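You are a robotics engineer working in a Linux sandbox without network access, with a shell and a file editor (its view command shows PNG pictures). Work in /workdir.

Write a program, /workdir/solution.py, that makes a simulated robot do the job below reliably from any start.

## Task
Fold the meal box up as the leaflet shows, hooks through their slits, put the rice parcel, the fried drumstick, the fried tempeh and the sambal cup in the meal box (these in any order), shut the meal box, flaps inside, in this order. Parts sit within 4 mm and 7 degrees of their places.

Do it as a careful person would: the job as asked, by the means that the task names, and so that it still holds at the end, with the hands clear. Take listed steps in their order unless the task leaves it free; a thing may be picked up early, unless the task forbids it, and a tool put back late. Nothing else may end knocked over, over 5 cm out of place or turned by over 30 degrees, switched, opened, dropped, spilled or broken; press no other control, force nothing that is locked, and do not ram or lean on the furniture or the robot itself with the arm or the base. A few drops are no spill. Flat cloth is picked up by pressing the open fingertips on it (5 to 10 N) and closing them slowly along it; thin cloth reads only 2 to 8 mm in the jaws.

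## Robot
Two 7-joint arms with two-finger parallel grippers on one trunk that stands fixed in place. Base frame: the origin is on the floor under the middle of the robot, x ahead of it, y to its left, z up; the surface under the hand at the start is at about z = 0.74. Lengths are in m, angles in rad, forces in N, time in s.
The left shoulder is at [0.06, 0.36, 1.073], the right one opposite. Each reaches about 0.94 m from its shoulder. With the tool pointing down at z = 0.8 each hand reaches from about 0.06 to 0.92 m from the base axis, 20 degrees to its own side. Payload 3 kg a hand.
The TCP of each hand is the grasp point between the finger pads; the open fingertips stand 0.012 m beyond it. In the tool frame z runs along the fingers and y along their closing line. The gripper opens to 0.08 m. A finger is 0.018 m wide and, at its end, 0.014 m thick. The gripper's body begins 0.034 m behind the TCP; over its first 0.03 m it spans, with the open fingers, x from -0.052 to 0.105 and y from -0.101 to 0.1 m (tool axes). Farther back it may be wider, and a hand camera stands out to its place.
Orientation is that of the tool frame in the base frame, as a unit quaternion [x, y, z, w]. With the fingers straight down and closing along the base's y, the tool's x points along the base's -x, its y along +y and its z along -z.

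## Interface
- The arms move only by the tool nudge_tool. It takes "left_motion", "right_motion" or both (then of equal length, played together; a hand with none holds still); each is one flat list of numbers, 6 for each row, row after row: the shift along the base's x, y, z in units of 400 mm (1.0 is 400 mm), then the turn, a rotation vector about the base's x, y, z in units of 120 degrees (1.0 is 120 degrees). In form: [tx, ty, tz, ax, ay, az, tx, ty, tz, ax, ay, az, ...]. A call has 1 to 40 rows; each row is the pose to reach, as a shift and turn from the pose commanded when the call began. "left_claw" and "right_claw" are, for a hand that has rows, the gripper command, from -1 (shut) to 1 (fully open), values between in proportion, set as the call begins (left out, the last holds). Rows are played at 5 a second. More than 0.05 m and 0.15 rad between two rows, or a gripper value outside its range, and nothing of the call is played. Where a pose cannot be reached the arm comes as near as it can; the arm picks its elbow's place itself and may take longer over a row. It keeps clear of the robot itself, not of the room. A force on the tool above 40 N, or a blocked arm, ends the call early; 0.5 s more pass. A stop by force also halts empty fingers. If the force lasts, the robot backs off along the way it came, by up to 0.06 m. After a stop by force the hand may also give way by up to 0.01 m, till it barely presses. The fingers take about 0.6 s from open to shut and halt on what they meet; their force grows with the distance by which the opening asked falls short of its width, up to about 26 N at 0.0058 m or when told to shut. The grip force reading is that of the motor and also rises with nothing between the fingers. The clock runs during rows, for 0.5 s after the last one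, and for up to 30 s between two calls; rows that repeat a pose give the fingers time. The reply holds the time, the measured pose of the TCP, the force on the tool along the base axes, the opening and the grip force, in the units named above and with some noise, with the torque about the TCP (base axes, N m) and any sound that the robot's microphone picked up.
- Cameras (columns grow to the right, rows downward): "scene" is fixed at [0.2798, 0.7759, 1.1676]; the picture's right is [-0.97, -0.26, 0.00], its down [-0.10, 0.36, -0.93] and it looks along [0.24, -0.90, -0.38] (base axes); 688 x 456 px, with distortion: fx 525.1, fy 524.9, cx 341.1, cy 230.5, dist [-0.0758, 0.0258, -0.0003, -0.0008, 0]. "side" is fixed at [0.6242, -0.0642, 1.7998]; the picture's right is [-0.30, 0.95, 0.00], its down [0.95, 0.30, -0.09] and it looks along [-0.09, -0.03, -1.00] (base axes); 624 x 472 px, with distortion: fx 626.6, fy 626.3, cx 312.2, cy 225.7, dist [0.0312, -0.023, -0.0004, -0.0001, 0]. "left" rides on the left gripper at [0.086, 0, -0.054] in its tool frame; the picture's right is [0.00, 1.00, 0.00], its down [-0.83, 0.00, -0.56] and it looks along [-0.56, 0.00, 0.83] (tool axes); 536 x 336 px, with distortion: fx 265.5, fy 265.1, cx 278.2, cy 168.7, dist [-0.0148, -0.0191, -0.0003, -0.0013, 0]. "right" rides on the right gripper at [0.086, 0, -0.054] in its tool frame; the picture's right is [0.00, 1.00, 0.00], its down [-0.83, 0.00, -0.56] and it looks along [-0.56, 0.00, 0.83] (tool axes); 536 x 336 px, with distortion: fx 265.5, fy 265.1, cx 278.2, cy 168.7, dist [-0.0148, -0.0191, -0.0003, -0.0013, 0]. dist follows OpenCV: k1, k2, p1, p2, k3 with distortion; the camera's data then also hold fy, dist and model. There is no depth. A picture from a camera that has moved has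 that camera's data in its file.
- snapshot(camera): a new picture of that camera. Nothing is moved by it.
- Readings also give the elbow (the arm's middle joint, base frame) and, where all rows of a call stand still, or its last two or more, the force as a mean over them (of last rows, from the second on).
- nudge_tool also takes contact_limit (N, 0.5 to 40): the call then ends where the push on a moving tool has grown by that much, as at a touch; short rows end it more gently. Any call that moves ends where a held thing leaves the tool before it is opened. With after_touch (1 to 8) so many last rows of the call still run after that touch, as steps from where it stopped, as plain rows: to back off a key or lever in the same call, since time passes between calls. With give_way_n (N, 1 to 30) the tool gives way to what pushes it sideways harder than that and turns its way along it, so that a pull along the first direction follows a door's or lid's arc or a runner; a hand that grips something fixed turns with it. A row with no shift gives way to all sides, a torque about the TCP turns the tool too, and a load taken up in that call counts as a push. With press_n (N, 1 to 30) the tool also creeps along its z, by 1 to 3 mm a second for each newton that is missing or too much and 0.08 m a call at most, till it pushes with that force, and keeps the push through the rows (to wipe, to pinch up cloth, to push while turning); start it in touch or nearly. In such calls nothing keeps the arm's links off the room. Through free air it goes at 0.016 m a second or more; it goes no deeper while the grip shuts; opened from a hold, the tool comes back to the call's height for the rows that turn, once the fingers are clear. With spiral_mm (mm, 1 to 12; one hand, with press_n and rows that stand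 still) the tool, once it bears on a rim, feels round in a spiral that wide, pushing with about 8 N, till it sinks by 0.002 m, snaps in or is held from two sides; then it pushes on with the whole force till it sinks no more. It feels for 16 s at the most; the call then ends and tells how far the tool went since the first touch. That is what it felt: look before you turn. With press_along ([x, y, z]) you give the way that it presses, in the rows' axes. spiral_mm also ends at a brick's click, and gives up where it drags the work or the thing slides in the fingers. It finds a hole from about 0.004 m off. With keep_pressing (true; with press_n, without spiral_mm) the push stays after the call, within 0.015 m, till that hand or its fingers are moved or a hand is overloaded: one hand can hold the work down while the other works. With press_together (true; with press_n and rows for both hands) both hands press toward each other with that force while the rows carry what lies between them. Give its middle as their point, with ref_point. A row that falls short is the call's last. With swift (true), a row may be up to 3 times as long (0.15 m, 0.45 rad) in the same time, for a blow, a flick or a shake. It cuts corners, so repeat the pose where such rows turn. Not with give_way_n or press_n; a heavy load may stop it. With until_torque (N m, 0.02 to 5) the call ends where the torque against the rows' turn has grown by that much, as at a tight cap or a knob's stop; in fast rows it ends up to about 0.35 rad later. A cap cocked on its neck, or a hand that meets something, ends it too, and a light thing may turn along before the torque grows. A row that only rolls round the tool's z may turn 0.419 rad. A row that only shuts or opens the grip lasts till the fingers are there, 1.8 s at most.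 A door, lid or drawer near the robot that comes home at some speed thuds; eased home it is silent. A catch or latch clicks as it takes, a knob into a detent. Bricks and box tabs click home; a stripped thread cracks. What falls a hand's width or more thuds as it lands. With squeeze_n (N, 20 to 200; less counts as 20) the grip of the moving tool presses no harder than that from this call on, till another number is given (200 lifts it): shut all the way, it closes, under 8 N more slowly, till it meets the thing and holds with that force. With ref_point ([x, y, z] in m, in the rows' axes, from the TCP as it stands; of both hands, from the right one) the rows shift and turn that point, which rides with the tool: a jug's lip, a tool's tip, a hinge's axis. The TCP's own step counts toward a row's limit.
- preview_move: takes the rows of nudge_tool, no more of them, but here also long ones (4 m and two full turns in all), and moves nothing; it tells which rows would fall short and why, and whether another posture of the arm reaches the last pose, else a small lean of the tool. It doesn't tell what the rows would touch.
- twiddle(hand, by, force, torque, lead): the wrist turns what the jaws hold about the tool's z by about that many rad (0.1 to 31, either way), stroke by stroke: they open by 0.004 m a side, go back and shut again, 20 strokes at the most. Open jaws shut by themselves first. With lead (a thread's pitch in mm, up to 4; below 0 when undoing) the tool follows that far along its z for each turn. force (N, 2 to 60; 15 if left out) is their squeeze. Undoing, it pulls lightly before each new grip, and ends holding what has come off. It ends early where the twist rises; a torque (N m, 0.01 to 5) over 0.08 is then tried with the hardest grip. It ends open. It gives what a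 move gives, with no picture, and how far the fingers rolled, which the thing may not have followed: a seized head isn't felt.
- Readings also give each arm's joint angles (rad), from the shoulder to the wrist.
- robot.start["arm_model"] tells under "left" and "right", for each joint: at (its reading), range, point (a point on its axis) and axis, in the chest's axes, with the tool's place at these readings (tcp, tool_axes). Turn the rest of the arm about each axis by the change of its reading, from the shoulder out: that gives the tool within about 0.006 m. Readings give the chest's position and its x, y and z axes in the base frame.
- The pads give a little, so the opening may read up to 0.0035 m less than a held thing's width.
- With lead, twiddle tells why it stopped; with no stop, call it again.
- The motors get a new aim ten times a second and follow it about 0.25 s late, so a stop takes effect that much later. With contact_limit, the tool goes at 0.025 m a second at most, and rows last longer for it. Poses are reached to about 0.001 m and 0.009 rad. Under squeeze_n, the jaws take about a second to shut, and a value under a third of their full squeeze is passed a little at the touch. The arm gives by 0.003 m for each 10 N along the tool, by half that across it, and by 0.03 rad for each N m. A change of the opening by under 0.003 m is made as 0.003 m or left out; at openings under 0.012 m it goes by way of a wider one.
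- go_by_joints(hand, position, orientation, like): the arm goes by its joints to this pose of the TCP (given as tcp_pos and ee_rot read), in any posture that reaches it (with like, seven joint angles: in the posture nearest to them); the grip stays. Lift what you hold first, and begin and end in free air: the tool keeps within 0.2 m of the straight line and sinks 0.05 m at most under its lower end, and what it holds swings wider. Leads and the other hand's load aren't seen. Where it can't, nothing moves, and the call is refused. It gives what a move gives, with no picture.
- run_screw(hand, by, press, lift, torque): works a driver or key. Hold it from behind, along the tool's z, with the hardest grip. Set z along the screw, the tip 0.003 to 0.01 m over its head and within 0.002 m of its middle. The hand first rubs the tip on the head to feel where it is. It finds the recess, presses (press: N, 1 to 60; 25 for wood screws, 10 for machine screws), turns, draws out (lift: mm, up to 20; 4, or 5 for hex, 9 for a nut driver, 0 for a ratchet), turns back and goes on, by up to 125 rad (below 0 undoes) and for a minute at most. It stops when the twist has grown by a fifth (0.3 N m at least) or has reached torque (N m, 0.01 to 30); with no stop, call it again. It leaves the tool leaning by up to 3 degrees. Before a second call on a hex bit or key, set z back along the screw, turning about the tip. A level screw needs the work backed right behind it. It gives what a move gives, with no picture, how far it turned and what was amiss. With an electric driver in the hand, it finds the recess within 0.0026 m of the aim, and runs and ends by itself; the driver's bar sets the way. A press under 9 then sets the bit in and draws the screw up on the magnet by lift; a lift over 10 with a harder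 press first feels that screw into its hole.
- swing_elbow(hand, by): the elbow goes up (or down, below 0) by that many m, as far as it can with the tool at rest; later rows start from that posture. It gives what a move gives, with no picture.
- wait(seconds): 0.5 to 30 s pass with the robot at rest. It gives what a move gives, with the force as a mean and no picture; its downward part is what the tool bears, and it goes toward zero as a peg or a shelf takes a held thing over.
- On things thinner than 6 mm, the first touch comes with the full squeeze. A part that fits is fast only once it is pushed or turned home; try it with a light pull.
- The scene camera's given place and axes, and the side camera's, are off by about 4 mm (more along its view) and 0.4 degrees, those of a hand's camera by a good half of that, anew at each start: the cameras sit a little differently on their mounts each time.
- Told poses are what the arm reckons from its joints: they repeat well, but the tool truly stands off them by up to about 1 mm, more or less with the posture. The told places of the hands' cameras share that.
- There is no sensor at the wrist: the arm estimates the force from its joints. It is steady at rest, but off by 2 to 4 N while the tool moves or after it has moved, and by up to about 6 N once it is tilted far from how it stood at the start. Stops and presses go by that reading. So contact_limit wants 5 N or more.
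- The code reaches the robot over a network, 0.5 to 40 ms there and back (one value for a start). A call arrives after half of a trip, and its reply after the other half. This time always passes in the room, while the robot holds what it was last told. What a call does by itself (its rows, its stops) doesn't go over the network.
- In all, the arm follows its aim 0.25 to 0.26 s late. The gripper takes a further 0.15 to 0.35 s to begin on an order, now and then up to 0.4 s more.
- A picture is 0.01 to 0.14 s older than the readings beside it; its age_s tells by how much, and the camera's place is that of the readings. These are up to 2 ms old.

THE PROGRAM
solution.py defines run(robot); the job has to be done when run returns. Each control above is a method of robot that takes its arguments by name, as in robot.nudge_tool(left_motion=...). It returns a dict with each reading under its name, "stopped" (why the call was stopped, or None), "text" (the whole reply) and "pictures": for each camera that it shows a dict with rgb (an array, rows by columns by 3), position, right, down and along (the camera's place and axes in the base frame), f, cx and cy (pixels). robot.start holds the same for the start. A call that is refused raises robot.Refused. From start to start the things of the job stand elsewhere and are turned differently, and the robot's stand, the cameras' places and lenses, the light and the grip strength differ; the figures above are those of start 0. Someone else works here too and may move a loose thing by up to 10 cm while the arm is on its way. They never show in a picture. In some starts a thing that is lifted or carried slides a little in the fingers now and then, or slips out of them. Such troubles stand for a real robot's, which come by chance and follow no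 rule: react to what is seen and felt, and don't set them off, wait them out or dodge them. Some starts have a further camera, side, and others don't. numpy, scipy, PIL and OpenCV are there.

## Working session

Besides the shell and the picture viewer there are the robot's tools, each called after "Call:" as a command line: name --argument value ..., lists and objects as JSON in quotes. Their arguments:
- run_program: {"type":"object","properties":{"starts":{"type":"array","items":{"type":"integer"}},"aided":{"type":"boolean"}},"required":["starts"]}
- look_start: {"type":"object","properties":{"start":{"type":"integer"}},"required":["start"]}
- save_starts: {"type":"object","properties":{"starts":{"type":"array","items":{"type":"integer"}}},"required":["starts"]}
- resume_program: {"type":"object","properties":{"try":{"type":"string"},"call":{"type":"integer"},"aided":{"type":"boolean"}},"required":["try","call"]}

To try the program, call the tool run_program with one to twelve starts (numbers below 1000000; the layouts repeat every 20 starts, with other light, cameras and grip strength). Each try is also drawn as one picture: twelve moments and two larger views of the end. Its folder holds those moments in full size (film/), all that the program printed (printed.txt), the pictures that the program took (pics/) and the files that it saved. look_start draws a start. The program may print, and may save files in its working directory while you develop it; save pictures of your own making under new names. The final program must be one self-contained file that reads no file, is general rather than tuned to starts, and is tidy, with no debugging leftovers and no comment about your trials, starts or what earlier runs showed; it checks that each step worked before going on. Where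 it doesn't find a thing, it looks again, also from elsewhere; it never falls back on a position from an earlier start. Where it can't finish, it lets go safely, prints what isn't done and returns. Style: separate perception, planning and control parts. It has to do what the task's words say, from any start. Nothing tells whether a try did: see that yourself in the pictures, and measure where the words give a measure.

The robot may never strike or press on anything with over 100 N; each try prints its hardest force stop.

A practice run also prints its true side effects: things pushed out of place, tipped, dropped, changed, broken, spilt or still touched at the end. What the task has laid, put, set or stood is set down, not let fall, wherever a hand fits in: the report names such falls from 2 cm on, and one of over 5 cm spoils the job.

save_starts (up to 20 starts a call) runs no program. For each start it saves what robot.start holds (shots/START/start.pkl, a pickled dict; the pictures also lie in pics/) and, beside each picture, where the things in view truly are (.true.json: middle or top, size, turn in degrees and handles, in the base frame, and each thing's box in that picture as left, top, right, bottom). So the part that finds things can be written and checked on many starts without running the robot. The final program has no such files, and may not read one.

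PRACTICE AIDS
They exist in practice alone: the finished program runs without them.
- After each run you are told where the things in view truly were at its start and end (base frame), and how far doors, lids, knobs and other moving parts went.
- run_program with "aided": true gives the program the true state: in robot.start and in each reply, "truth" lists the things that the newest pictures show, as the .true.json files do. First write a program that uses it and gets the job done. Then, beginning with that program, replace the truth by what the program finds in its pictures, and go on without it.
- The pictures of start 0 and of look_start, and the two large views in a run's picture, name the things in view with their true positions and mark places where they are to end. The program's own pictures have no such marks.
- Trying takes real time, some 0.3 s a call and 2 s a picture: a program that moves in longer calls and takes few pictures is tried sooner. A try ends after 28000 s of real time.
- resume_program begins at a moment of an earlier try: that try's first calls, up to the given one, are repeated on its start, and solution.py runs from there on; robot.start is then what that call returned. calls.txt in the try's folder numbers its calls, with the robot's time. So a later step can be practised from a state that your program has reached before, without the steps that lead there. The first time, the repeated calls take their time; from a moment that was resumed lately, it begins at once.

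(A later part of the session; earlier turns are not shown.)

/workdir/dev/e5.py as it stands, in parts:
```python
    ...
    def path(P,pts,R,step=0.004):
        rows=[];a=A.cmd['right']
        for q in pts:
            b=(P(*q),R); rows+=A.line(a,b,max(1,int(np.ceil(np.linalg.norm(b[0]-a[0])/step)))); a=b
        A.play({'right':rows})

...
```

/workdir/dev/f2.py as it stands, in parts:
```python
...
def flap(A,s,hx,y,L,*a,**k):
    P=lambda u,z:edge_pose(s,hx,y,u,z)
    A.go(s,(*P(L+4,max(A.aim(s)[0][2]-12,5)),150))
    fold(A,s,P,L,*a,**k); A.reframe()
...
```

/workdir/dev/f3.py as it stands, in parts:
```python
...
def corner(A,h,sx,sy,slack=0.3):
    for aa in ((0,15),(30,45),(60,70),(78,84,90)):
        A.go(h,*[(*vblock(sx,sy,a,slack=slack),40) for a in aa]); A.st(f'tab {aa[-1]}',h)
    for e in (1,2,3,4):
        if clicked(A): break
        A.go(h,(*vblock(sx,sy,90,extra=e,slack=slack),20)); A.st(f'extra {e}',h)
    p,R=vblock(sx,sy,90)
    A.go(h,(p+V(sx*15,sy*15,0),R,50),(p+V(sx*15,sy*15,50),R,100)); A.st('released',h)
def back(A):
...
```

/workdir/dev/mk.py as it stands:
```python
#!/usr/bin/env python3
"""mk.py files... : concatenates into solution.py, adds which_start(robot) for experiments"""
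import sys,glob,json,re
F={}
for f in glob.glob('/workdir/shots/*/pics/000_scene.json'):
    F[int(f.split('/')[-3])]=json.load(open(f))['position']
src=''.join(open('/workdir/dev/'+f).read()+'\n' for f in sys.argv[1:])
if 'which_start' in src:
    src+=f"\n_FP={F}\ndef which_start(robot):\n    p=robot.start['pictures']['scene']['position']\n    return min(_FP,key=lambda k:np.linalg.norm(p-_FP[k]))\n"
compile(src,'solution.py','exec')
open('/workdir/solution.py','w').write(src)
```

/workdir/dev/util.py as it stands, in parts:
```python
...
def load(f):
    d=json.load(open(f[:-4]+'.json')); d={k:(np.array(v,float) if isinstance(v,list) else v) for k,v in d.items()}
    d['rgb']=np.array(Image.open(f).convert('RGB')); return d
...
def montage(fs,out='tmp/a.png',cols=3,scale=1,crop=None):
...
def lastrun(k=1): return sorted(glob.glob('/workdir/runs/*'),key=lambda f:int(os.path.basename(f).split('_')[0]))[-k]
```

```bash
cd /workdir && dev/L 1 | grep -v '!!'; python3 -c "
import sys; sys.path.insert(0,'dev')
from util import *
montage(sorted(glob.glob(lastrun()+'/pics/*.png'))[-3:])"
```

```text
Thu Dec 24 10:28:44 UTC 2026
== /workdir/runs/018_start19
az 180 h 10 ext [-9.8 -0.1  2.1] [-0.8 -1.3 -0.8]
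az 180 h 30 ext [-10.9  -0.3 -17.7] [-0.5 -0.2 -0.5]
az 180 h 44 ext [-11.3   0.6 -32.3] [-0.2  0.   0.2]
az 180 h 48 ext [-17.4  -0.1 -36.2] [-0.3 -0.4 -0.9]
az 180 h 52 ext [-19.5   0.  -39.4] [-0.5  0.1 -1.4]
az 180 h 56 ext [-19.6  -0.8 -44.7] [ 0.   0.2 -0.2]
az 180 h 60 ext [-52.9   0.3 -47.8] [-0.8  0.   0.5]
az 180 h 66 ext [-52.7   0.4 -53.8] [-0.7  0.   1. ]
az 180 h 76 ext [-53.    0.3 -64.6] [-0.1  0.6 -0.3]
az 180 h 90 ext [-52.6  -0.4 -77.6] [-0.3 -0.2  0. ]
az 180 h 110 ext [-52.5  -0.1 -98.5] [-0.3 -0.6 -0.5]
az 180 h 130 ext [ -43.9   -0.5 -117.7] [-0.8 -0.8 -0.6]
az 160 h 66 ext [-55.2  -0.1 -54. ] [-1.2 -0.4 -0.4]
az 170 h 66 ext [-54.7   0.4 -53.6] [-1.3 -1.5 -0.3]
az 190 h 66 ext [-54.8   0.4 -54.3] [-0.8  0.2 -0.7]
az 200 h 66 ext [-55.2  -0.4 -53.9] [-1.6  0.4 -0.8]
az 180 h 3 ext [-54.9   4.2 -51.8] [-0.9 -0.1 -1. ]
az 90 h 3 ext [-53.9   5.1 -52.3] [-2.4  0.9  0.8]
az 90 h 10 ext [-53.1   5.7 -51.5] [-2.5  0.   0.3]
az 90 h 18 ext [-52.1   6.6 -51.5] [-1.4 -0.3  0.1]
az 90 h 25 ext [-26.2   1.  -26.1] [-0.1 -0.7 -0.8]
az 90 h 35 ext [-25.5   0.3 -23.3] [-4.  -0.7 -1. ]
az 90 h 42 ext [-25.8   0.1 -29.9] [-2.   1.3  0.9]
az 90 h 48 ext [-96.1  -0.5 -36. ] [ 0.1  0.9 -0.8]
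az 90 h 52 ext [-97.8   0.  -39.6] [-0.5  0.2 -0.6]
az 90 h 60 ext [-101.3   -0.2  -48.9] [-0.9 -0.2  0.3]
az 90 h 80 ext [-101.2   -0.1  -67.7] [-1.5 -1.2  0.8]
az 0 h 10 ext [-9.9  0.4  1.5] [ 0.4 -0.4 -0.1]
az 0 h 48 ext [-16.8   0.1 -35.2] [ 0.8  0.8 -2.1]
az 0 h 56 ext [-19.9   0.  -44.4] [-2.6 -1.  -1.4]
az 0 h 62 ext [-97.3   0.2 -50.4] [ 1.5  0.4 -1.1]
az 0 h 66 ext [-98.8   0.2 -52.9] [ 0.5 -0.6 -1.4]
az 0 h 76 ext [-106.8   -0.1  -64.4] [-0.3 -0.2 -0.1]
```

View /workdir/tmp/a.png

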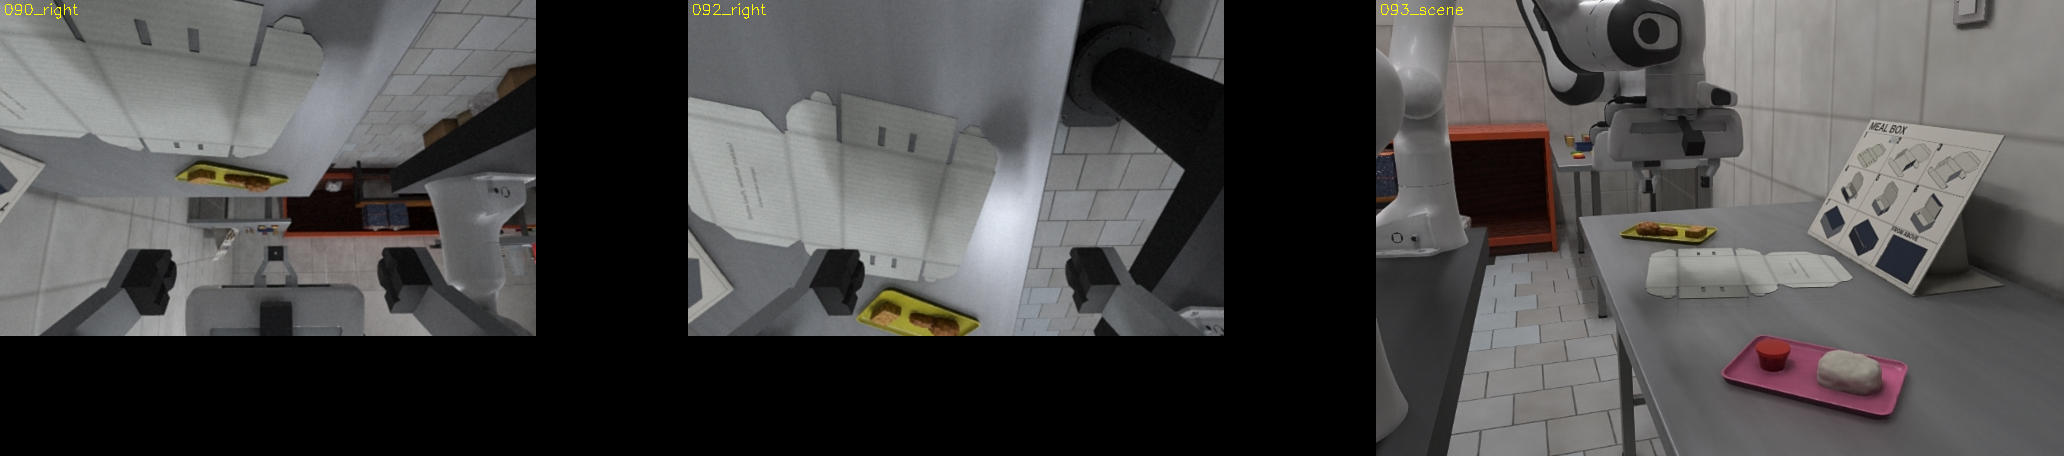

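```bash
cd /workdir
python3 - <<'EOF'
import json,glob,sys
sys.path.insert(0,'dev')
from util import *
ims=[]
for k in range(20):
    T={}
    for f in glob.glob(f'shots/{k}/pics/*.true.json'):
        for t in json.load(open(f))['things']: T[t['name']]=t
    print(k,[[int(1000*x) for x in T[n]['size']] if n in T else None for n in ('rice parcel','fried drumstick','fried tempeh','sambal cup','meal box')])
    if k in (1,2,5,6,8,14,15,18):
        p=load(f'shots/{k}/pics/000_scene.png')
        for t in json.load(open(f'shots/{k}/pics/000_scene.true.json'))['things']:
            if 'tray' in t['name'] and t['box'][2]-t['box'][0]>110:
                b=t['box']; im=p['rgb'][max(b[1]-25,0):b[3],b[0]:b[2]]; ims.append(cv2.resize(im,None,fx=380/im.shape[1],fy=380/im.shape[1],interpolation=cv2.INTER_CUBIC))
montage(ims,cols=4)
EOF
```

```text
0 [[56, 75, 32], [42, 103, 30], [50, 34, 18], [43, 43, 26], [176, 116, 2]]
1 [[56, 75, 32], [42, 103, 30], [50, 34, 18], [43, 43, 26], [176, 116, 2]]
2 [[56, 75, 32], [42, 103, 30], [50, 34, 18], [43, 43, 26], [176, 116, 2]]
3 [[56, 75, 32], [42, 103, 30], [50, 34, 18], [43, 43, 26], [176, 116, 2]]
4 [[56, 75, 32], [42, 103, 30], [50, 34, 18], [43, 43, 26], [176, 116, 2]]
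5 [[56, 75, 32], [42, 103, 30], [50, 34, 18], [43, 43, 26], [176, 116, 2]]
6 [[56, 75, 32], [42, 103, 30], [50, 34, 18], [43, 43, 26], [176, 116, 2]]
7 [[56, 75, 32], [42, 103, 30], [50, 34, 18], [43, 43, 26], [176, 116, 2]]
8 [[56, 75, 32], [42, 103, 30], [50, 34, 18], [43, 43, 26], [176, 116, 2]]
9 [[56, 75, 32], [42, 103, 30], [50, 34, 18], [43, 43, 26], [176, 116, 2]]
10 [[56, 75, 32], [42, 103, 30], [50, 34, 18], [43, 43, 26], [176, 116, 2]]
11 [[56, 75, 32], [42, 103, 30], [50, 34, 18], [43, 43, 26], [176, 116, 2]]
12 [[56, 75, 32], [42, 103, 30], [50, 34, 18], [43, 43, 26], [176, 116, 2]]
13 [[56, 75, 32], [42, 103, 30], [50, 34, 18], [43, 43, 26], [176, 116, 2]]
14 [[56, 75, 32], [42, 103, 30], [50, 34, 18], [43, 43, 26], [176, 116, 2]]
15 [[56, 75, 32], [42, 103, 30], [50, 34, 18], [43, 43, 26], [176, 116, 2]]
16 [[56, 75, 32], [42, 103, 30], [50, 34, 18], [43, 43, 26], [176, 116, 2]]
17 [[56, 75, 32], [42, 103, 30], [50, 34, 18], [43, 43, 26], [176, 116, 2]]
18 [[56, 75, 32], [42, 103, 30], [50, 34, 18], [43, 43, 26], [176, 116, 2]]
19 [[56, 75, 32], [42, 103, 30], [50, 34, 18], [43, 43, 26], [176, 116, 2]]
```

View /workdir/tmp/a.png

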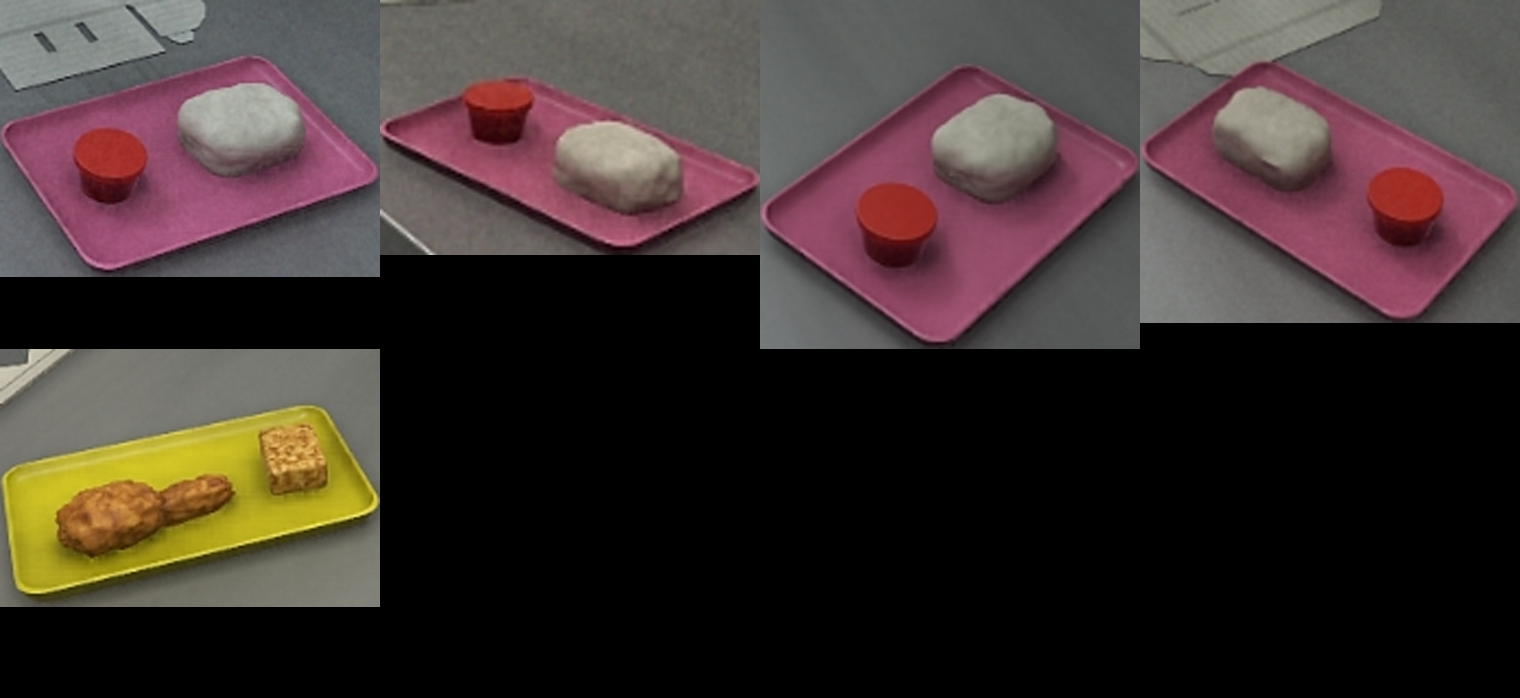

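```bash
cd /workdir && python3 - <<'EOF'
import pickle,numpy as np
np.set_printoptions(precision=3,suppress=True)
s=pickle.load(open('shots/0/start.pkl','rb'))
print(s.keys())
for h in('left','right'):
    print(s['arm_model'][h])
for k in (0,3,9,14,20,40):
    s=pickle.load(open(f'shots/{k}/start.pkl','rb'))
    print(k,s['left_tcp_pos'],s['left_joint angles'],s['right_tcp_pos'],s['right_joint angles'],s['chest position'],list(s['pictures']))
EOF
head -40 tmp/geo.py
```

```text
dict_keys(['stopped', 'text', 'time', 'left_tcp_pos', 'left_ee_rot', 'left_contact_force', 'left_torque', 'left_finger_gap', 'left_grasp_force', 'left_joint angles', 'left_elbow', 'right_tcp_pos', 'right_ee_rot', 'right_contact_force', 'right_torque', 'right_finger_gap', 'right_grasp_force', 'right_joint angles', 'right_elbow', 'chest position', 'chest axes', 'pictures', 'arm_model'])
{'at': [0.1967, -0.18239, 0.10071, 2.36178, 0.02356, 0.96011, 0.28327], 'range': [[-2.86234, 2.86234], [-1.72788, 1.72788], [-2.86234, 2.86234], [0.10472, 3.03687], [-2.86234, 2.86234], [-0.57596, 3.12414], [-3.64774, 2.07694]], 'point': [[0.06, 0.36, 0.0], [0.06, 0.36, 0.0], [0.0038, 0.3712, 0.3108], [0.0813, 0.3473, 0.3256], [0.4285, 0.2444, 0.1735], [0.4285, 0.2444, 0.1735], [0.5131, 0.2198, 0.0666]], 'axis': [[0.0, 0.0, -1.0], [0.1954, 0.9807, 0.0], [0.1779, -0.0354, -0.9834], [0.2914, 0.9564, 0.0182], [-0.7873, 0.229, 0.5724], [0.2786, 0.9604, -0.0011], [-0.0008, 0.0013, 1.0]], 'slides': [False, False, False, False, False, False, False], 'tcp': [0.5132, 0.2196, -0.0334], 'tool_axes': [[-1.0, -0.001, -0.0008], [-0.001, 1.0, -0.0014], [0.0008, -0.0013, -1.0]]}
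{'at': [0.11641, -0.41486, 0.1316, 2.52026, 0.06161, 1.03376, 0.20647], 'range': [[-2.86234, 2.86234], [-1.72788, 1.72788], [-2.86234, 2.86234], [0.10472, 3.03687], [-2.86234, 2.86234], [-0.57596, 3.12414], [-3.64774, 2.07694]], 'point': [[0.06, -0.36, 0.0], [0.06, -0.36, 0.0], [-0.0665, -0.3748, 0.2892], [0.0066, -0.3553, 0.3222], [0.3698, -0.2744, 0.1965], [0.3698, -0.2744, 0.1965], [0.4559, -0.2565, 0.0894]], 'axis': [[0.0, 0.0, 1.0], [-0.1162, 0.9932, 0.0], [-0.4003, -0.0468, 0.9152], [-0.2346, 0.9707, -0.0529], [0.8411, 0.1754, -0.5116], [-0.2041, 0.979, 0.0001], [-0.0001, 0.0, -1.0]], 'slides': [False, False, False, False, False, False, False], 'tcp': [0.4559, -0.2565, -0.0106], 'tool_axes': [[-1.0, 0.0009, 0.0001], [0.0009, 1.0, 0.0], [-0.0001, 0.0, -1.0]]}
0 [0.5132, 0.2197, 1.0394] [0.197, -0.182, 0.101, 2.361, 0.023, 0.96, 0.283] [0.4559, -0.2564, 1.0623] [0.117, -0.415, 0.131, 2.52, 0.061, 1.033, 0.206] [-0.0001, -0.0001, 1.0731] ['scene', 'right', 'left', 'side']
3 [0.5595, 0.2229, 1.0092] [0.18, -0.014, 0.087, 2.255, 0.002, 0.901, 0.267] [0.519, -0.2616, 1.0113] [0.11, -0.157, 0.101, 2.414, 0.021, 0.885, 0.197] [-0.0, 0.0001, 1.0729] ['scene', 'right', 'left', 'side']
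9 [0.6511, 0.1637, 0.975] [0.211, 0.325, 0.119, 1.892, -0.047, 0.929, 0.353] [0.5757, -0.3367, 0.9772] [0.049, 0.028, -0.003, 2.295, 0.0, 0.819, 0.044] [0.0001, -0.0001, 1.0731] ['scene', 'right', 'left', 'side']
14 [0.6137, 0.228, 1.0415] [0.147, 0.093, 0.089, 2.032, -0.009, 1.018, 0.241] [0.5263, -0.2466, 1.0695] [0.115, -0.201, 0.117, 2.297, 0.026, 1.042, 0.216] [0.0, -0.0, 1.0732] ['scene', 'right', 'left', 'side']
20 [0.5982, 0.2148, 1.0421] [0.173, 0.058, 0.093, 2.075, -0.007, 1.009, 0.269] [0.4681, -0.2316, 0.9924] [0.152, -0.253, 0.154, 2.566, 0.052, 0.826, 0.265] [-0.0002, 0.0001, 1.073] ['scene', 'right', 'left', 'side']
40 [0.4901, 0.176, 1.0141] [0.293, -0.168, 0.11, 2.416, 0.023, 0.892, 0.386] [0.5196, -0.3282, 1.0356] [-0.005, -0.216, 0.072, 2.409, 0.019, 0.949, 0.056] [-0.0001, 0.0, 1.073] ['scene', 'right', 'left', 'side']
import json,glob,numpy as np,pickle,collections
G=collections.defaultdict(lambda: collections.defaultdict(list))
for s in range(20):
    T={}
    for f in glob.glob(f'shots/{s}/pics/*.true.json'):
        for t in json.load(open(f))['things']: T[t['name']]=t
    b=T['meal box'];c=np.array(b['centre']);a=np.radians(b['yaw'])
    R=np.array([[np.cos(a),-np.sin(a),0],[np.sin(a),np.cos(a),0],[0,0,1]])
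    for n,t in T.items():
        if 'moves' in t:
            G[n]['c'].append((np.array(t['centre'])-c)@R*1000)
            G[n]['p'].append((np.array(t['pivot'])-c)@R*1000)
            G[n]['a'].append((np.array(t['axis']))@R)
            G[n]['now'].append(t['now'])
            G[n]['so'].append(t['shut_open'])
            if 'handles' in t: G[n]['h'].append((np.array(t['handles'][0])-c)@R*1000)
        elif not n in ('meal box','rice parcel','fried drumstick','fried tempeh','sambal cup','yellow tray','pink tray','meal box inside'): print(s,t)
np.set_printoptions(precision=1,suppress=True)
for n in sorted(G):
    print(n,len(G[n]['c']),{k:np.mean(v,0) for k,v in G[n].items()}, max(G[n]['now']),min(G[n]['now']))
```

```bash
cd /workdir && mkdir -p dev/old && mv dev/e?.py dev/p?.py dev/f?.py dev/lib?.py dev/old/ && cat > dev/geo.py <<'EOF'
import cv2
import numpy as np
from scipy import ndimage
from scipy.spatial.transform import Rotation

# ======================================================================================
# Geometry. Lengths are in mm and angles in degrees throughout.
# ======================================================================================

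LEFT, RIGHT = 1, -1
HANDS = {LEFT: "left", RIGHT: "right"}
FAST = 220


def vec(*values):
    return np.array(values, float)


def sin(angle):
    return np.sin(np.radians(angle))


def cos(angle):
    return np.cos(np.radians(angle))


def heading(v):
    return np.degrees(np.arctan2(v[1], v[0]))


def wrap(angle, period=360):
    return (angle + period / 2) % period - period / 2


def turn(axis, angle):
    return Rotation.from_euler(axis, angle, degrees=True).as_matrix()


def steps(first, last, step):
    """Evenly spaced values from first to last, no more than step apart."""
    return np.linspace(first, last, int(np.ceil(abs(last - first) / step)) + 1)


class Pose:
    """A rigid placement. As a waypoint it also holds the speed (mm/s) at which it is approached."""

    def __init__(self, p=(0, 0, 0), R=np.eye(3), speed=FAST):
        self.p, self.R, self.speed = np.array(p, float), R, speed

    def __matmul__(self, other):
        return Pose(self.apply(other.p), self.R @ other.R, other.speed)

    def apply(self, points):
        return np.asarray(points, float) @ self.R.T + self.p

    def inverse(self):
        return Pose(-self.p @ self.R, self.R.T)

    def shifted(self, x=0, y=0, z=0):
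        return Pose(self.p + (x, y, z), self.R)

    def lifted_to(self, z):
        return self.shifted(z=max(0, z - self.p[2]))

    def at(self, speed):
        return Pose(self.p, self.R, speed)

    @property
    def yaw(self):
        return heading(self.R[:, 0])


def flat_pose(x, y, z, yaw):
    return Pose((x, y, z), turn("z", yaw))


# The box frame lies on the table under the middle of the floor, with y toward the lid and z up.
CARD = 1.5
FRONT, BACK = -1, 1


class Panel:
    """A piece of the blank. Its crease frame has x across the panel, y along the crease and z inside."""

    def __init__(self, parent, hinge, outward, outline, slits=()):
        self.parent = parent
        self.crease = flat_pose(*hinge, CARD / 2, outward)
        self.outline = np.array(outline, float)
        self.slits = [np.array(slit, float) for slit in slits]
        self.length = np.max((self.outline - hinge) @ self.crease.R[:2, 0])

    def fold(self, angle):
        """The motion that takes the panel from flat to folded, with its parent lying flat."""
        return self.crease @ Pose(R=turn("y", -angle)) @ self.crease.inverse()


def rectangle(x0, x1, y0, y1):
    return [(x0, y0), (x1, y0), (x1, y1), (x0, y1)]


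def cut_blank():
    tab = vec((90.3, 62), (130.3, 62), (130.3, 92), (120, 105), (109, 112), (90.3, 113))
    hook = vec((130.3, 66), (135, 66), (141.5, 72), (141.5, 81), (135, 87), (130.3, 87))
    wing = vec((86, 118), (108, 137), (108, 209), (86, 227))
    tuck = [(82, 230.5), (79, 245), (64, 258.5), (-64, 258.5), (-79, 245), (-82, 230.5)]
    panels = {"floor": Panel(None, (0, 0), 0, rectangle(-88, 88, -58, 58))}
    for end in (FRONT, BACK):
        panels["wall", end] = Panel("floor", (0, 58 * end), 90 * end, rectangle(-90.3, 90.3, 58 * end, 116 * end))
    panels["lid"] = Panel(("wall", BACK), (0, 116), 90, rectangle(-86, 86, 116, 230.5))
    panels["tuck"] = Panel("lid", (0, 230.5), 90, tuck)
    for side in HANDS:
        outward = 90 - 90 * side
        slits = [rectangle(96 * side, 119 * side, 12.5 * end, 19.5 * end) for end in (FRONT, BACK)]
        panels["side", side] = Panel("floor", (88 * side, 0), outward,
                                     rectangle(88 * side, 146 * side, -57.5, 57.5), slits)
        panels["wing", side] = Panel("lid", (86 * side, 0), outward, wing * (side, 1))
        for end in (FRONT, BACK):
            panels["tab", side, end] = Panel(("wall", end), (90.3 * side, 0), outward, tab * (side, end))
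            panels["hook", side, end] = Panel(("tab", side, end), (130.3 * side, 0), outward, hook * (side, end))
    return panels


PANELS = cut_blank()


def panel_poses(angles):
    """For each panel, the motion from its place in the flat blank to its place at these fold angles."""
    poses = {"floor": Pose()}
    for name, panel in PANELS.items():
        if panel.parent:
            poses[name] = poses[panel.parent] @ panel.fold(angles.get(name, 0))
    return poses

EOF
cat > dev/ctl.py <<'EOF'
# ======================================================================================
# Control
# ======================================================================================

class Setback(Exception):
    """A move was cut short, or a check showed that a step has not worked."""


class Arms:
    """Plays waypoints, given in a movable work frame, on both arms."""

    def __init__(self, robot):
        self.robot = robot
        self.frame = Pose((0, 0, TABLE))
        self.reading = robot.wait(seconds=0.5)
        self.commanded = {hand: self.measured(hand) for hand in HANDS}
        self.clicks = 0

    def read(self, hand, what):
        return np.array(self.reading[f"{HANDS[hand]}_{what}"], float)

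    def measured(self, hand):
        return Pose(1000 * self.read(hand, "tcp_pos"), Rotation.from_quat(self.read(hand, "ee_rot")).as_matrix())

    def pose(self, hand):
        return self.frame.inverse() @ self.measured(hand)

    def aim(self, hand):
        return (self.frame.inverse() @ self.commanded[hand]).at(FAST)

    def gap(self, hand):
        return 1000 * float(self.read(hand, "finger_gap"))

    def wait(self, seconds):
        self.reading = self.robot.wait(seconds=float(np.clip(seconds, 0.5, 30)))

    def go(self, hand, *way, gap=None, **options):
        self.move({hand: way}, {} if gap is None else {hand: gap}, **options)

    def move(self, ways, gaps=None, **options):
        """Move the hands together along their waypoints, with their openings set at the outset."""
        gaps = gaps or {}
        paths = {hand: interpolate(hand, self.commanded[hand], [self.frame @ pose for pose in way])
                 for hand, way in ways.items()}
        count = max(map(len, paths.values()))
        paths = {hand: path + path[-1:] * (count - len(path)) for hand, path in paths.items()}
        for first in range(0, count, 40):
            self.play({hand: path[first:first + 40] for hand, path in paths.items()}, gaps, options)

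    def play(self, paths, gaps, options):
        call = dict(options)
        for hand, path in paths.items():
            origin, rows = self.commanded[hand], []
            for pose in path:
                rows += list((pose.p - origin.p) / 400)
                rows += list(Rotation.from_matrix(pose.R @ origin.R.T).as_rotvec() / np.radians(120))
            call[f"{HANDS[hand]}_motion"] = [float(value) for value in rows]
            if hand in gaps:
                call[f"{HANDS[hand]}_claw"] = float(np.clip(gaps[hand] / 40 - 1, -1, 1))
        try:
            self.reading = self.robot.nudge_tool(**call)
        except self.robot.Refused as refusal:
            raise Setback(f"a move was refused: {refusal}")
        self.clicks += self.reading["text"].count("click")
        trace_reply(self)  #DEV
        if self.reading["stopped"]:
            self.commanded = {hand: self.measured(hand) for hand in HANDS}
            raise Setback(f"a move was stopped: {self.reading['stopped']}")
        self.commanded.update({hand: path[-1] for hand, path in paths.items()})
        short = [hand for hand in paths if np.linalg.norm(self.commanded[hand].p - self.measured(hand).p)
                 > 3 + 0.8 * np.linalg.norm(self.read(hand, "contact_force"))]
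        if short:
            log('SHORT', [(h, self.aim(h).p, self.pose(h).p, self.reading[HANDS[h] + '_joint angles']) for h in short])  #DEV
            self.commanded.update({hand: self.measured(hand) for hand in short})
            raise Setback("an arm fell short of its pose")

EOF
cat > dev/plan.py <<'EOF'
# ======================================================================================
# Planning. With the lid toward the robot, the side x > 0 of the box is the left hand's,
# so a hand's number (+1 or -1) also names its side.
# ======================================================================================

TABLE = 740
TIP = 12
FINGER_HALF_WIDTH = 9
POINTING_DOWN = np.diag([1.0, -1.0, -1.0])


def hand_axes(azimuth, pitch=0):
    """Fingers down with the camera toward azimuth, then pitched so that the camera sinks."""
    return turn("z", azimuth) @ turn("y", pitch) @ POINTING_DOWN


def outward(hand):
    return 90 - 90 * hand


def bearing(hand, point):
    return heading(point[:2] - vec(60, 360 * hand))


def wrist_turn(hand, pose):
    """Roughly how far the last joint is from the middle of its range, for a pose in the base frame."""
    _, _, z, w = Rotation.from_matrix(pose.R @ POINTING_DOWN).as_quat()
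    return wrap(2 * heading((w, z)) - 180 + 45 * hand - bearing(hand, pose.p))


def interpolate(hand, start, way):
    """Rows of allowed size through base-frame waypoints, turning the way round that the wrist can."""
    rows = []
    for goal in way:
        twist = wrist_turn(hand, goal) - wrist_turn(hand, start) + bearing(hand, goal.p) - bearing(hand, start.p)
        tilt = Rotation.from_matrix(turn("z", -twist) @ goal.R @ start.R.T).as_rotvec()
        need = max(np.linalg.norm(goal.p - start.p) / (goal.speed / 5),
                   (abs(np.radians(twist)) + np.linalg.norm(tilt)) / 0.145)
        count = max(1, int(np.ceil(need - 1e-6)))
        for t in np.arange(1, count + 1) / count:
            axes = turn("z", twist * t) @ Rotation.from_rotvec(tilt * t).as_matrix() @ start.R
            rows.append(Pose(start.p + (goal.p - start.p) * t, axes))
        start = goal
    return rows or [start]


def pushing(point, azimuth, lean=0, camera=-1):
    """The fingers' leading edge at point, pushing toward azimuth with their narrow faces.

    A positive lean puts the wrist ahead of the fingertips. The camera leads (+1) or trails (-1).
    """
    axes = hand_axes(azimuth + 90 - 90 * camera, camera * lean)
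    return Pose(vec(*point) - axes @ (FINGER_HALF_WIDTH * camera, 0, TIP), axes)


def lookout(hand, height=200):
    return Pose((170 * hand, 0, height), hand_axes(outward(hand), 10))


class Crease:
    """Finger poses for folding a panel whose parent lies flat, at one place along its crease."""

    def __init__(self, name, place, lean=0, camera=-1):
        panel = PANELS[name]
        self.frame, self.length, self.lean, self.camera = panel.crease, panel.length, lean, camera
        self.along = place * np.sum(panel.crease.R[:, 1])

    def edge(self, out, up, lean=None):
        """The leading edge so far out from the crease and so far above the table."""
        lean = self.lean if lean is None else lean
        return self.frame @ pushing((out, self.along, up - CARD / 2), 180, lean, self.camera)

    def on_face(self, radius, angle, rise=0, lean=None):
        """The leading edge on the outer face of the panel folded to angle."""
        half = CARD / 2
        return self.edge(radius * cos(angle) + half * sin(angle),
                         radius * sin(angle) - half * cos(angle) + half + rise, lean)


def corner_pose(side, angle, slack, deeper=0):
    """One open finger behind the front wall and the other on its tab, folded to angle."""
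    gap, radius, height = 60, 27, 34
    along, normal = vec(side * cos(angle), sin(angle)), vec(side * sin(angle), -cos(angle))
    on_tab = vec(side * 90.3, -58) + radius * along + (CARD / 2 - deeper) * normal
    wall_y = -58 - CARD / 2 - slack
    on_wall = vec(on_tab[0] - side * np.sqrt(gap ** 2 - (on_tab[1] - wall_y) ** 2), wall_y)
    return pushing((*(on_tab + on_wall) / 2, height), heading(on_tab - on_wall) + 90 * side, -10, 1)


def tipping_pose(hand, angle):
    """The grip on a side wall with the box rolled about the crease of its back wall."""
    axes = hand_axes(90, -45)
    return PANELS["wall", BACK].fold(-angle) @ Pose(vec(88 * hand, -10, 46) - axes @ (0, 0, TIP), axes)


def tipped_tab_pose(hand, deeper):
    """One of the open fingers on a back tab while the box lies on its back wall."""
    return pushing((hand * (91 - deeper), 35, 30), outward(-hand), -18)


def upright_tab_pose(hand, end, deeper):
    """One of the fingers, 40 mm open, on a tab of the upright box, with the hand clear of the wing."""
    return pushing((hand * (93.3 - deeper), 9 * end, 42), outward(-hand) + 5 * hand * end, -30)


def lid_point(angle, along, inward):
    """(y, z) of a point given from the lid's crease, with the lid so far forward of upright."""
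    return vec(58 - along * sin(angle) - inward * cos(angle), 58.75 + along * cos(angle) - inward * sin(angle))

EOF
cat > dev/dbg.py <<'EOF'
np.set_printoptions(precision=1, suppress=True, linewidth=200)
LOG=open('log.txt','w')
def log(*a):
    print(*a,file=LOG); LOG.flush()
SH={'meal box':'box','left wall':'LW','right wall':'RW','front wall':'FW','back wall':'BW','lid':'LID','tuck flap':'TF','left lid wing':'LWG','right lid wing':'RWG'}
for a in('front','back'):
    for b in('left','right'):
        SH[f'{a} {b} corner tab']=(a[0]+b[0]).upper()+'T'; SH[f'{a} {b} hook']=(a[0]+b[0]).upper()+'H'
def truth(r): return {SH.get(t['name'].replace('meal box ',''),t['name']):t for t in r.get('truth',[])}
SEEN={}
def trace_reply(A):
    for l in A.reading['text'].split('\n'):
        if (not l.startswith(('time','left','right','chest')) or ':' not in l) and 'stops so far' not in l: log('   !!',l[:110])
def st(A,tag,*hs):
    T=truth(A.reading); b=T.get('box')
    new={k:T[k]['now'] for k in sorted(T) if abs(T[k].get('now',0)-SEEN.get(k,0))>0.7}
    log(tag,A.reading['time'],*[f"{HANDS[h][0]}{A.pose(h).p-A.aim(h).p} F{(A.read(h,'contact_force')@A.frame.R).round()}" for h in hs],
        f"| {A.frame.inverse().apply(1000*vec(*b['centre'])).round()} {wrap(b['yaw']-A.frame.yaw):.0f} t{b['tilt']}" if b else '',' '.join(f"{k}={v:g}" for k,v in new.items()))
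    SEEN.update(new)
EOF
cat > dev/job.py <<'EOF'
class Job:
    def __init__(self, robot):
        self.robot = robot
        self.arms = Arms(robot)
        self.holder = None

    def over(self, hand, pose, height=110):
        """Waypoints that take a hand up, across and down to pose."""
        return [self.arms.aim(hand).lifted_to(height), pose.lifted_to(height), pose.at(150)]

    def withdraw(self, *hands, height=200):
        if self.holder and self.holder[0] in hands:
            self.holder = None
        self.arms.move({hand: [self.arms.aim(hand).lifted_to(height - 90), lookout(hand, height)] for hand in hands})

    def hold(self, hand, y):
        """Pin the blank to the table with the open fingers of one hand."""
        if self.holder == (hand, y):
            return
        if self.holder:
            self.withdraw(-hand)
        pose = Pose((55 * hand, y, TIP + CARD), hand_axes(outward(hand), 4))
        self.arms.go(hand, *self.over(hand, pose.shifted(z=5), 25 if self.holder else 110),
                     pose.shifted(z=-8.5).at(12), gap=80)
        self.holder = (hand, y)
        st(self.arms, 'hold', hand)  #DEV
        self.look(-hand)

    def feel_card(self, hand, crease):
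        """Touch the card near its edge; returns how much higher the table is than the arm reckons."""
        out = crease.length - 5
        self.arms.go(hand, *self.over(hand, crease.edge(out, 5), 40), crease.edge(out, 0).at(8), gap=0)
        rise = self.arms.pose(hand).p[2] - crease.edge(out, CARD).p[2]
        self.arms.go(hand, crease.edge(out, 3.5).at(30), crease.edge(out + 9, 3.5).at(50))
        return rise

    def catch_edge(self, hand, crease, up):
        """Press the fingers against a panel's cut edge; returns the radius that keeps up this pressure."""
        start, end = crease.length + 4, crease.length - 4
        self.arms.go(hand, crease.edge(start, up + 2).at(100), crease.edge(start, up).at(5), crease.edge(end, up).at(8))
        met = (self.arms.pose(hand).p - crease.edge(0, up).p) @ crease.frame.R[:, 0]
        st(self.arms, f'caught up {up:.1f} du {met - crease.length:.1f}', hand)  #DEV
        return met - 3.5

    def prise(self, hand, crease, up, angle):
        """Lift a panel by friction on its cut edge."""
        radius = self.catch_edge(hand, crease, up)
        return [crease.edge(radius * cos(a), radius * sin(a) + up).at(25) for a in steps(0, angle, 7)[1:]]

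    def loosen_wall(self, hand, crease):
        """Bend a wall up so that it springs back to where a finger fits under it."""
        way = self.prise(hand, crease, self.feel_card(hand, crease) + 0.4, 42)
        self.arms.go(hand, *way)
        st(self.arms, 'prised', hand)  #DEV
        self.arms.go(hand, crease.edge(64, 36).at(100))
        st(self.arms, 'loose', hand)  #DEV

    def fold_side(self, hand):
        """Fold a side wall almost flat onto the floor, so that it springs back to upright."""
        self.hold(-hand, 36)
        crease = Crease(("side", hand), 0)
        self.loosen_wall(hand, crease)
        way = [crease.edge(63, 3)] + [crease.edge(58 * cos(a), 58 * sin(a) - 11) for a in steps(14, 90, 11)]
        way += [crease.on_face(46, a) for a in (105, 120, 135, 150, 160, 164, TOP - 1, TOP)]
        self.arms.go(hand, *[pose.at(100) for pose in way])
        st(self.arms, 'top', hand)  #DEV
        self.arms.wait(DWELL)
        self.arms.go(hand, *[crease.on_face(46, a).at(100) for a in (150, 130, 110, 90, 75)], crease.edge(14, 75))
        st(self.arms, 'off', hand)  #DEV

    def fold_hook(self, hand, end):
        self.hold(-hand, 0)
        crease = Crease(("hook", hand, end), 76 * end, 18)
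        self.rise = self.feel_card(hand, crease)
        shift = self.catch_edge(hand, crease, self.rise + 0.4) + 3.5 - crease.length
        way = [crease.edge(8 * cos(a) + shift, 8 * sin(a) + self.rise).at(10) for a in (15, 30, 45, 60)]
        way += [crease.edge(8 * cos(a) + shift, 8 * sin(a) + self.rise + 1, 18 * (180 - a) / 120).at(12)
                for a in (75, 90, 105, 120, 135, 150, 160, 168, 176)]
        self.arms.go(hand, *way)
        st(self.arms, 'hook', hand)  #DEV
        self.arms.go(hand, crease.edge(-6, 25, 0).at(60))
        st(self.arms, 'off', hand)  #DEV

    def bend_back_tab(self, hand):
        self.hold(-hand, 56)
        crease = Crease(("tab", hand, BACK), 88)
        self.arms.go(hand, *self.over(hand, crease.edge(45, 5), 40), gap=0)
        way = self.prise(hand, crease, self.rise + 0.4, 84)
        self.arms.go(hand, *way, *[crease.on_face(30, a).at(60) for a in (100, 112, 120, 125)])
        st(self.arms, 'tab', hand)  #DEV
        self.arms.go(hand, *[crease.on_face(30, a) for a in (110, 90, 70, 55)], crease.edge(42, 42).at(100))
        st(self.arms, 'off', hand)  #DEV

    def break_crease(self, hand, name, place):
        """Start the fold of a flap of the lid, which hangs over the table's edge."""
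        self.hold(-hand, 56)
        crease = Crease(name, place, 15)
        self.arms.go(hand, *self.over(hand, crease.edge(crease.length + 12, -8), 90), gap=0)
        radius, rim = crease.length - 3, 9 * sin(15)
        way = [crease.edge(radius * cos(a) + rim, radius * sin(a) - 8).at(12) for a in steps(0, 72, 8)]
        self.arms.go(hand, way[0])
        st(self.arms, f'{name} met', hand)  #DEV
        self.arms.go(hand, *way[1:])
        st(self.arms, 'top', hand)  #DEV
        self.arms.go(hand, crease.edge(crease.length + 10, radius - 8).at(60))
        st(self.arms, 'off', hand)  #DEV

    def press_home(self, hand, pose_at):
        """Push a tab deeper, a millimetre at a time, till its hook clicks."""
        for deeper in range(1, 6):
            st(self.arms, f'deeper {deeper - 1}', hand, -hand)  #DEV
            if self.arms.clicks:
                break
            self.arms.go(hand, pose_at(deeper).at(20))
        return self.arms.clicks > 0

    def close_front_corner(self, hand, first):
        self.hold(-hand, 56)
        slack = 0.3 if first else 3
        if first:
            self.arms.go(hand, Pose((120, -110, 130), hand_axes(90)))
            self.loosen_wall(hand, Crease(("wall", FRONT), 40 * hand, 0, 1))
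            crease = Crease(("wall", FRONT), 87.3 * hand, -10, 1)
            way = [crease.edge(62, 36).at(60), crease.edge(62, 3).at(100)]
            way += [crease.edge(58 * cos(a) + 1, 58 * sin(a) - 11).at(100) for a in steps(14, 88, 11)]
            self.arms.go(hand, *way, gap=60)
            st(self.arms, 'raised', hand)  #DEV
        else:
            self.arms.go(hand, *self.over(hand, corner_pose(hand, 0, slack).shifted(y=-12)), gap=60)
        self.arms.clicks = 0
        self.arms.go(hand, *[corner_pose(hand, a, slack).at(40) for a in (0, 15, 30, 45, 60, 70, 78, 84, 90)])
        self.press_home(hand, lambda deeper: corner_pose(hand, 90, slack, deeper))
        self.arms.go(hand, corner_pose(hand, 90, slack).shifted(15 * hand, -15).at(50))
        st(self.arms, 'released', hand)  #DEV

    def close_first_back_corner(self, hand):
        """Roll the box onto its back wall with one hand, and press the far tab home with the other."""
        grip = tipping_pose(hand, 0)
        self.arms.go(hand, grip.lifted_to(130), grip.shifted(z=35), grip.at(50), gap=30)
        self.arms.go(hand, gap=0)
        st(self.arms, f'pinched {self.arms.gap(hand)}', hand)  #DEV
        self.arms.go(hand, *[tipping_pose(hand, a).at(100) for a in steps(0, 90, 6)])
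        self.snap(-hand)
        st(self.arms, 'tipped', hand)  #DEV
        self.arms.go(-hand, *self.over(-hand, tipped_tab_pose(-hand, -35)), gap=80)
        self.arms.clicks = 0
        self.arms.go(-hand, tipped_tab_pose(-hand, 0).at(30))
        self.press_home(-hand, lambda deeper: tipped_tab_pose(-hand, deeper))
        self.arms.go(-hand, tipped_tab_pose(-hand, -35).at(100), lookout(-hand, 260))
        self.snap(-hand)
        self.arms.go(hand, *[tipping_pose(hand, a).at(100) for a in steps(90, 0, 6)])
        st(self.arms, 'untipped', hand)  #DEV
        self.arms.go(hand, gap=20)
        self.arms.go(hand, grip.shifted(y=-15, z=30).at(100), grip.shifted(80 * hand, -15, 60), lookout(hand, 260))

    def grip_front_wall(self, hand):
        pose = Pose((45 * hand, -58, 54), hand_axes(outward(hand)))
        self.arms.go(hand, pose.shifted(110 * hand, -15, 70), pose.shifted(0, -15, 50), pose.shifted(z=25), pose.at(100), gap=30)
        self.arms.go(hand, gap=0)
        st(self.arms, f'gripped {self.arms.gap(hand)}', hand)  #DEV

    def release_front_wall(self, hand):
        self.arms.go(hand, gap=20)
        pose = self.arms.aim(hand)
        self.arms.go(hand, pose.shifted(z=25).at(100), pose.shifted(0, -15, 50), pose.shifted(110 * hand, -15, 70),
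                     lookout(hand, 260))

    def close_upright_tab(self, hand, end):
        self.arms.go(hand, *self.over(hand, upright_tab_pose(hand, end, -35)), gap=40)
        self.arms.clicks = 0
        self.arms.go(hand, upright_tab_pose(hand, end, 0).at(30))
        self.press_home(hand, lambda deeper: upright_tab_pose(hand, end, deeper))
        self.arms.go(hand, upright_tab_pose(hand, end, -40).at(100), lookout(hand, 260))

    def lay_lid_back(self, hand, angle):
        """Push the lid over backward by the tip of the tuck flap."""
        way = [pushing((55 * hand, *lid_point(a, 138, 15) - (0, 12)), 90, 0, 1).at(100) for a in steps(10, angle, 7)]
        self.arms.go(hand, way[0].shifted(100 * hand, 0, 60), way[0].shifted(z=50), *way, gap=0)
        st(self.arms, 'lid back', hand, -hand)  #DEV
        self.arms.wait(1)
        self.arms.go(hand, *way[:1:-1], way[2].shifted(z=50), lookout(hand, 260))
EOF
cat > dev/x1.py <<'EOF'
def snap(self,*cams):
    for c in cams: r=self.robot.snapshot(camera=HANDS.get(c,c))
    return r
def look(self,*cams):
    T=truth(self.snap(*cams)); b=T['box']; yaw=b['yaw']
    ax=[heading(T[k]['axis'])-o for k,o in(('LW',90),('RW',-90),('FW',180),('BW',0),('LID',0)) if k in T]
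    if ax: yaw+=wrap(ax[0]-yaw)*0.8
    self.arms.frame=flat_pose(b['centre'][0]*1000,b['centre'][1]*1000,740,yaw)
    self.arms.reading['truth']=list(T.values()); st(self.arms,f'look {self.arms.frame.p} {yaw:.1f}')
Job.snap=snap; Job.look=look
def drag(J,X,Y):
    A=J.arms
    for k in range(4):
        F=A.frame; dy=wrap(90-F.yaw)
        if np.hypot(F.p[0]-X,F.p[1]-Y)<6 and abs(dy)<3: break
        h=1 if F.p[1]+Y>0 else -1
        mid=F@Pose((0,30,0),hand_axes(90+dy/2))
        g=Pose((0,30,5),hand_axes(90 if abs(wrist_turn(h,mid))<90 else 270))
        A.go(h,*J.over(h,g.shifted(z=14)),g.at(12),gap=80); st(A,'press',h)
        way=[(F.inverse()@flat_pose(*(F.p+(vec(X,Y,740)-F.p)*t),F.yaw+dy*t)@g).at(40) for t in np.linspace(0,1,int(abs(dy)/5)+2)[1:]]
        A.go(h,*way); st(A,'dragged',h)
        J.withdraw(1,-1,height=260); J.look(1,-1)
def run(robot):
    global TOP,DWELL
    k=which_start(robot); TOP,DWELL={0:(168,0.8),1:(166,1),10:(169,0.5)}[k]
    J=Job(robot); A=J.arms; J.look('scene')
    A.frame=flat_pose(*A.frame.p,90); J.withdraw(1,-1,height=260); J.look(1,-1)
    drag(J,*{0:(505,0),1:(490,-70),10:(550,-80)}[k])
    def see(h): J.withdraw(h); J.look(h)
    for h in (1,-1): J.fold_side(h); see(h)
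    for h in (-1,1):
        for e in (-1,1): J.fold_hook(h,e)
        see(h); J.bend_back_tab(h); see(h); J.break_crease(h,('wing',h),{0:190,1:175,10:160}[k]); see(h)
    J.break_crease(1,'tuck',40); see(1)
    J.close_front_corner(1,True); see(1)
    J.close_front_corner(-1,False); J.withdraw(1,-1); J.look(1,-1)
    h=1 if k==0 else -1
    J.close_first_back_corner(h); J.look(-h,h)
    J.grip_front_wall(-h); J.look(h); J.close_upright_tab(h,BACK); J.look(h)
    J.lay_lid_back(h,-48); J.release_front_wall(-h); J.look(1); J.look(-1); J.look('scene')
EOF
python3 dev/mk.py geo.py dbg.py plan.py ctl.py job.py x1.py
cat > dev/fake.py <<'EOF'
"""dry run of solution.py with an ideal robot (no physics)"""
import pickle,sys,json,numpy as np,os,importlib.util
from scipy.spatial.transform import Rotation as Rot
class Fake:
    class Refused(Exception): pass
    def __init__(s,k):
        s.start=pickle.load(open(f'/workdir/shots/{k}/start.pkl','rb')); s.s=dict(s.start); s.n=0;s.pics=0
        s.s['truth']=json.load(open(f'/workdir/shots/{k}/pics/000_scene.true.json'))['things']; s.s['text']='time: 0'
    def wait(s,seconds): s.s['time']+=seconds; return dict(s.s)
    def snapshot(s,camera): s.pics+=1; return dict(s.s)
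    def nudge_tool(s,**a):
        s.n+=1
        for h in('left','right'):
            if h+'_motion' not in a: continue
            r=np.reshape(a[h+'_motion'],(-1,6)); assert len(r)<=40
            P=np.vstack([np.zeros(3),r[:,:3]*.4]); R=Rot.from_rotvec(np.vstack([np.zeros(3),r[:,3:]*np.radians(120)]))
            assert np.linalg.norm(np.diff(P,axis=0),axis=1).max()<=.05 and (R[1:]*R[:-1].inv()).magnitude().max()<=.15
            s.s[h+'_tcp_pos']=list(s.s[h+'_tcp_pos']+P[-1]); s.s[h+'_ee_rot']=list((R[-1]*Rot.from_quat(s.s[h+'_ee_rot'])).as_quat())
            if h+'_claw' in a: s.s[h+'_finger_gap']=.04*(a[h+'_claw']+1)
        s.s['time']=round(s.s['time']+len(r)/5+.5,1); return dict(s.s)
if __name__=='__main__':
    os.chdir('/workdir/tmp'); sys.path.insert(0,'/workdir'); import solution
    f=Fake(int(sys.argv[1])); solution.run(f); print('calls',f.n,'pics',f.pics,'time',f.s['time'])
EOF
python3 dev/fake.py 0
```

```text
calls 141 pics 39 time 319.8
```

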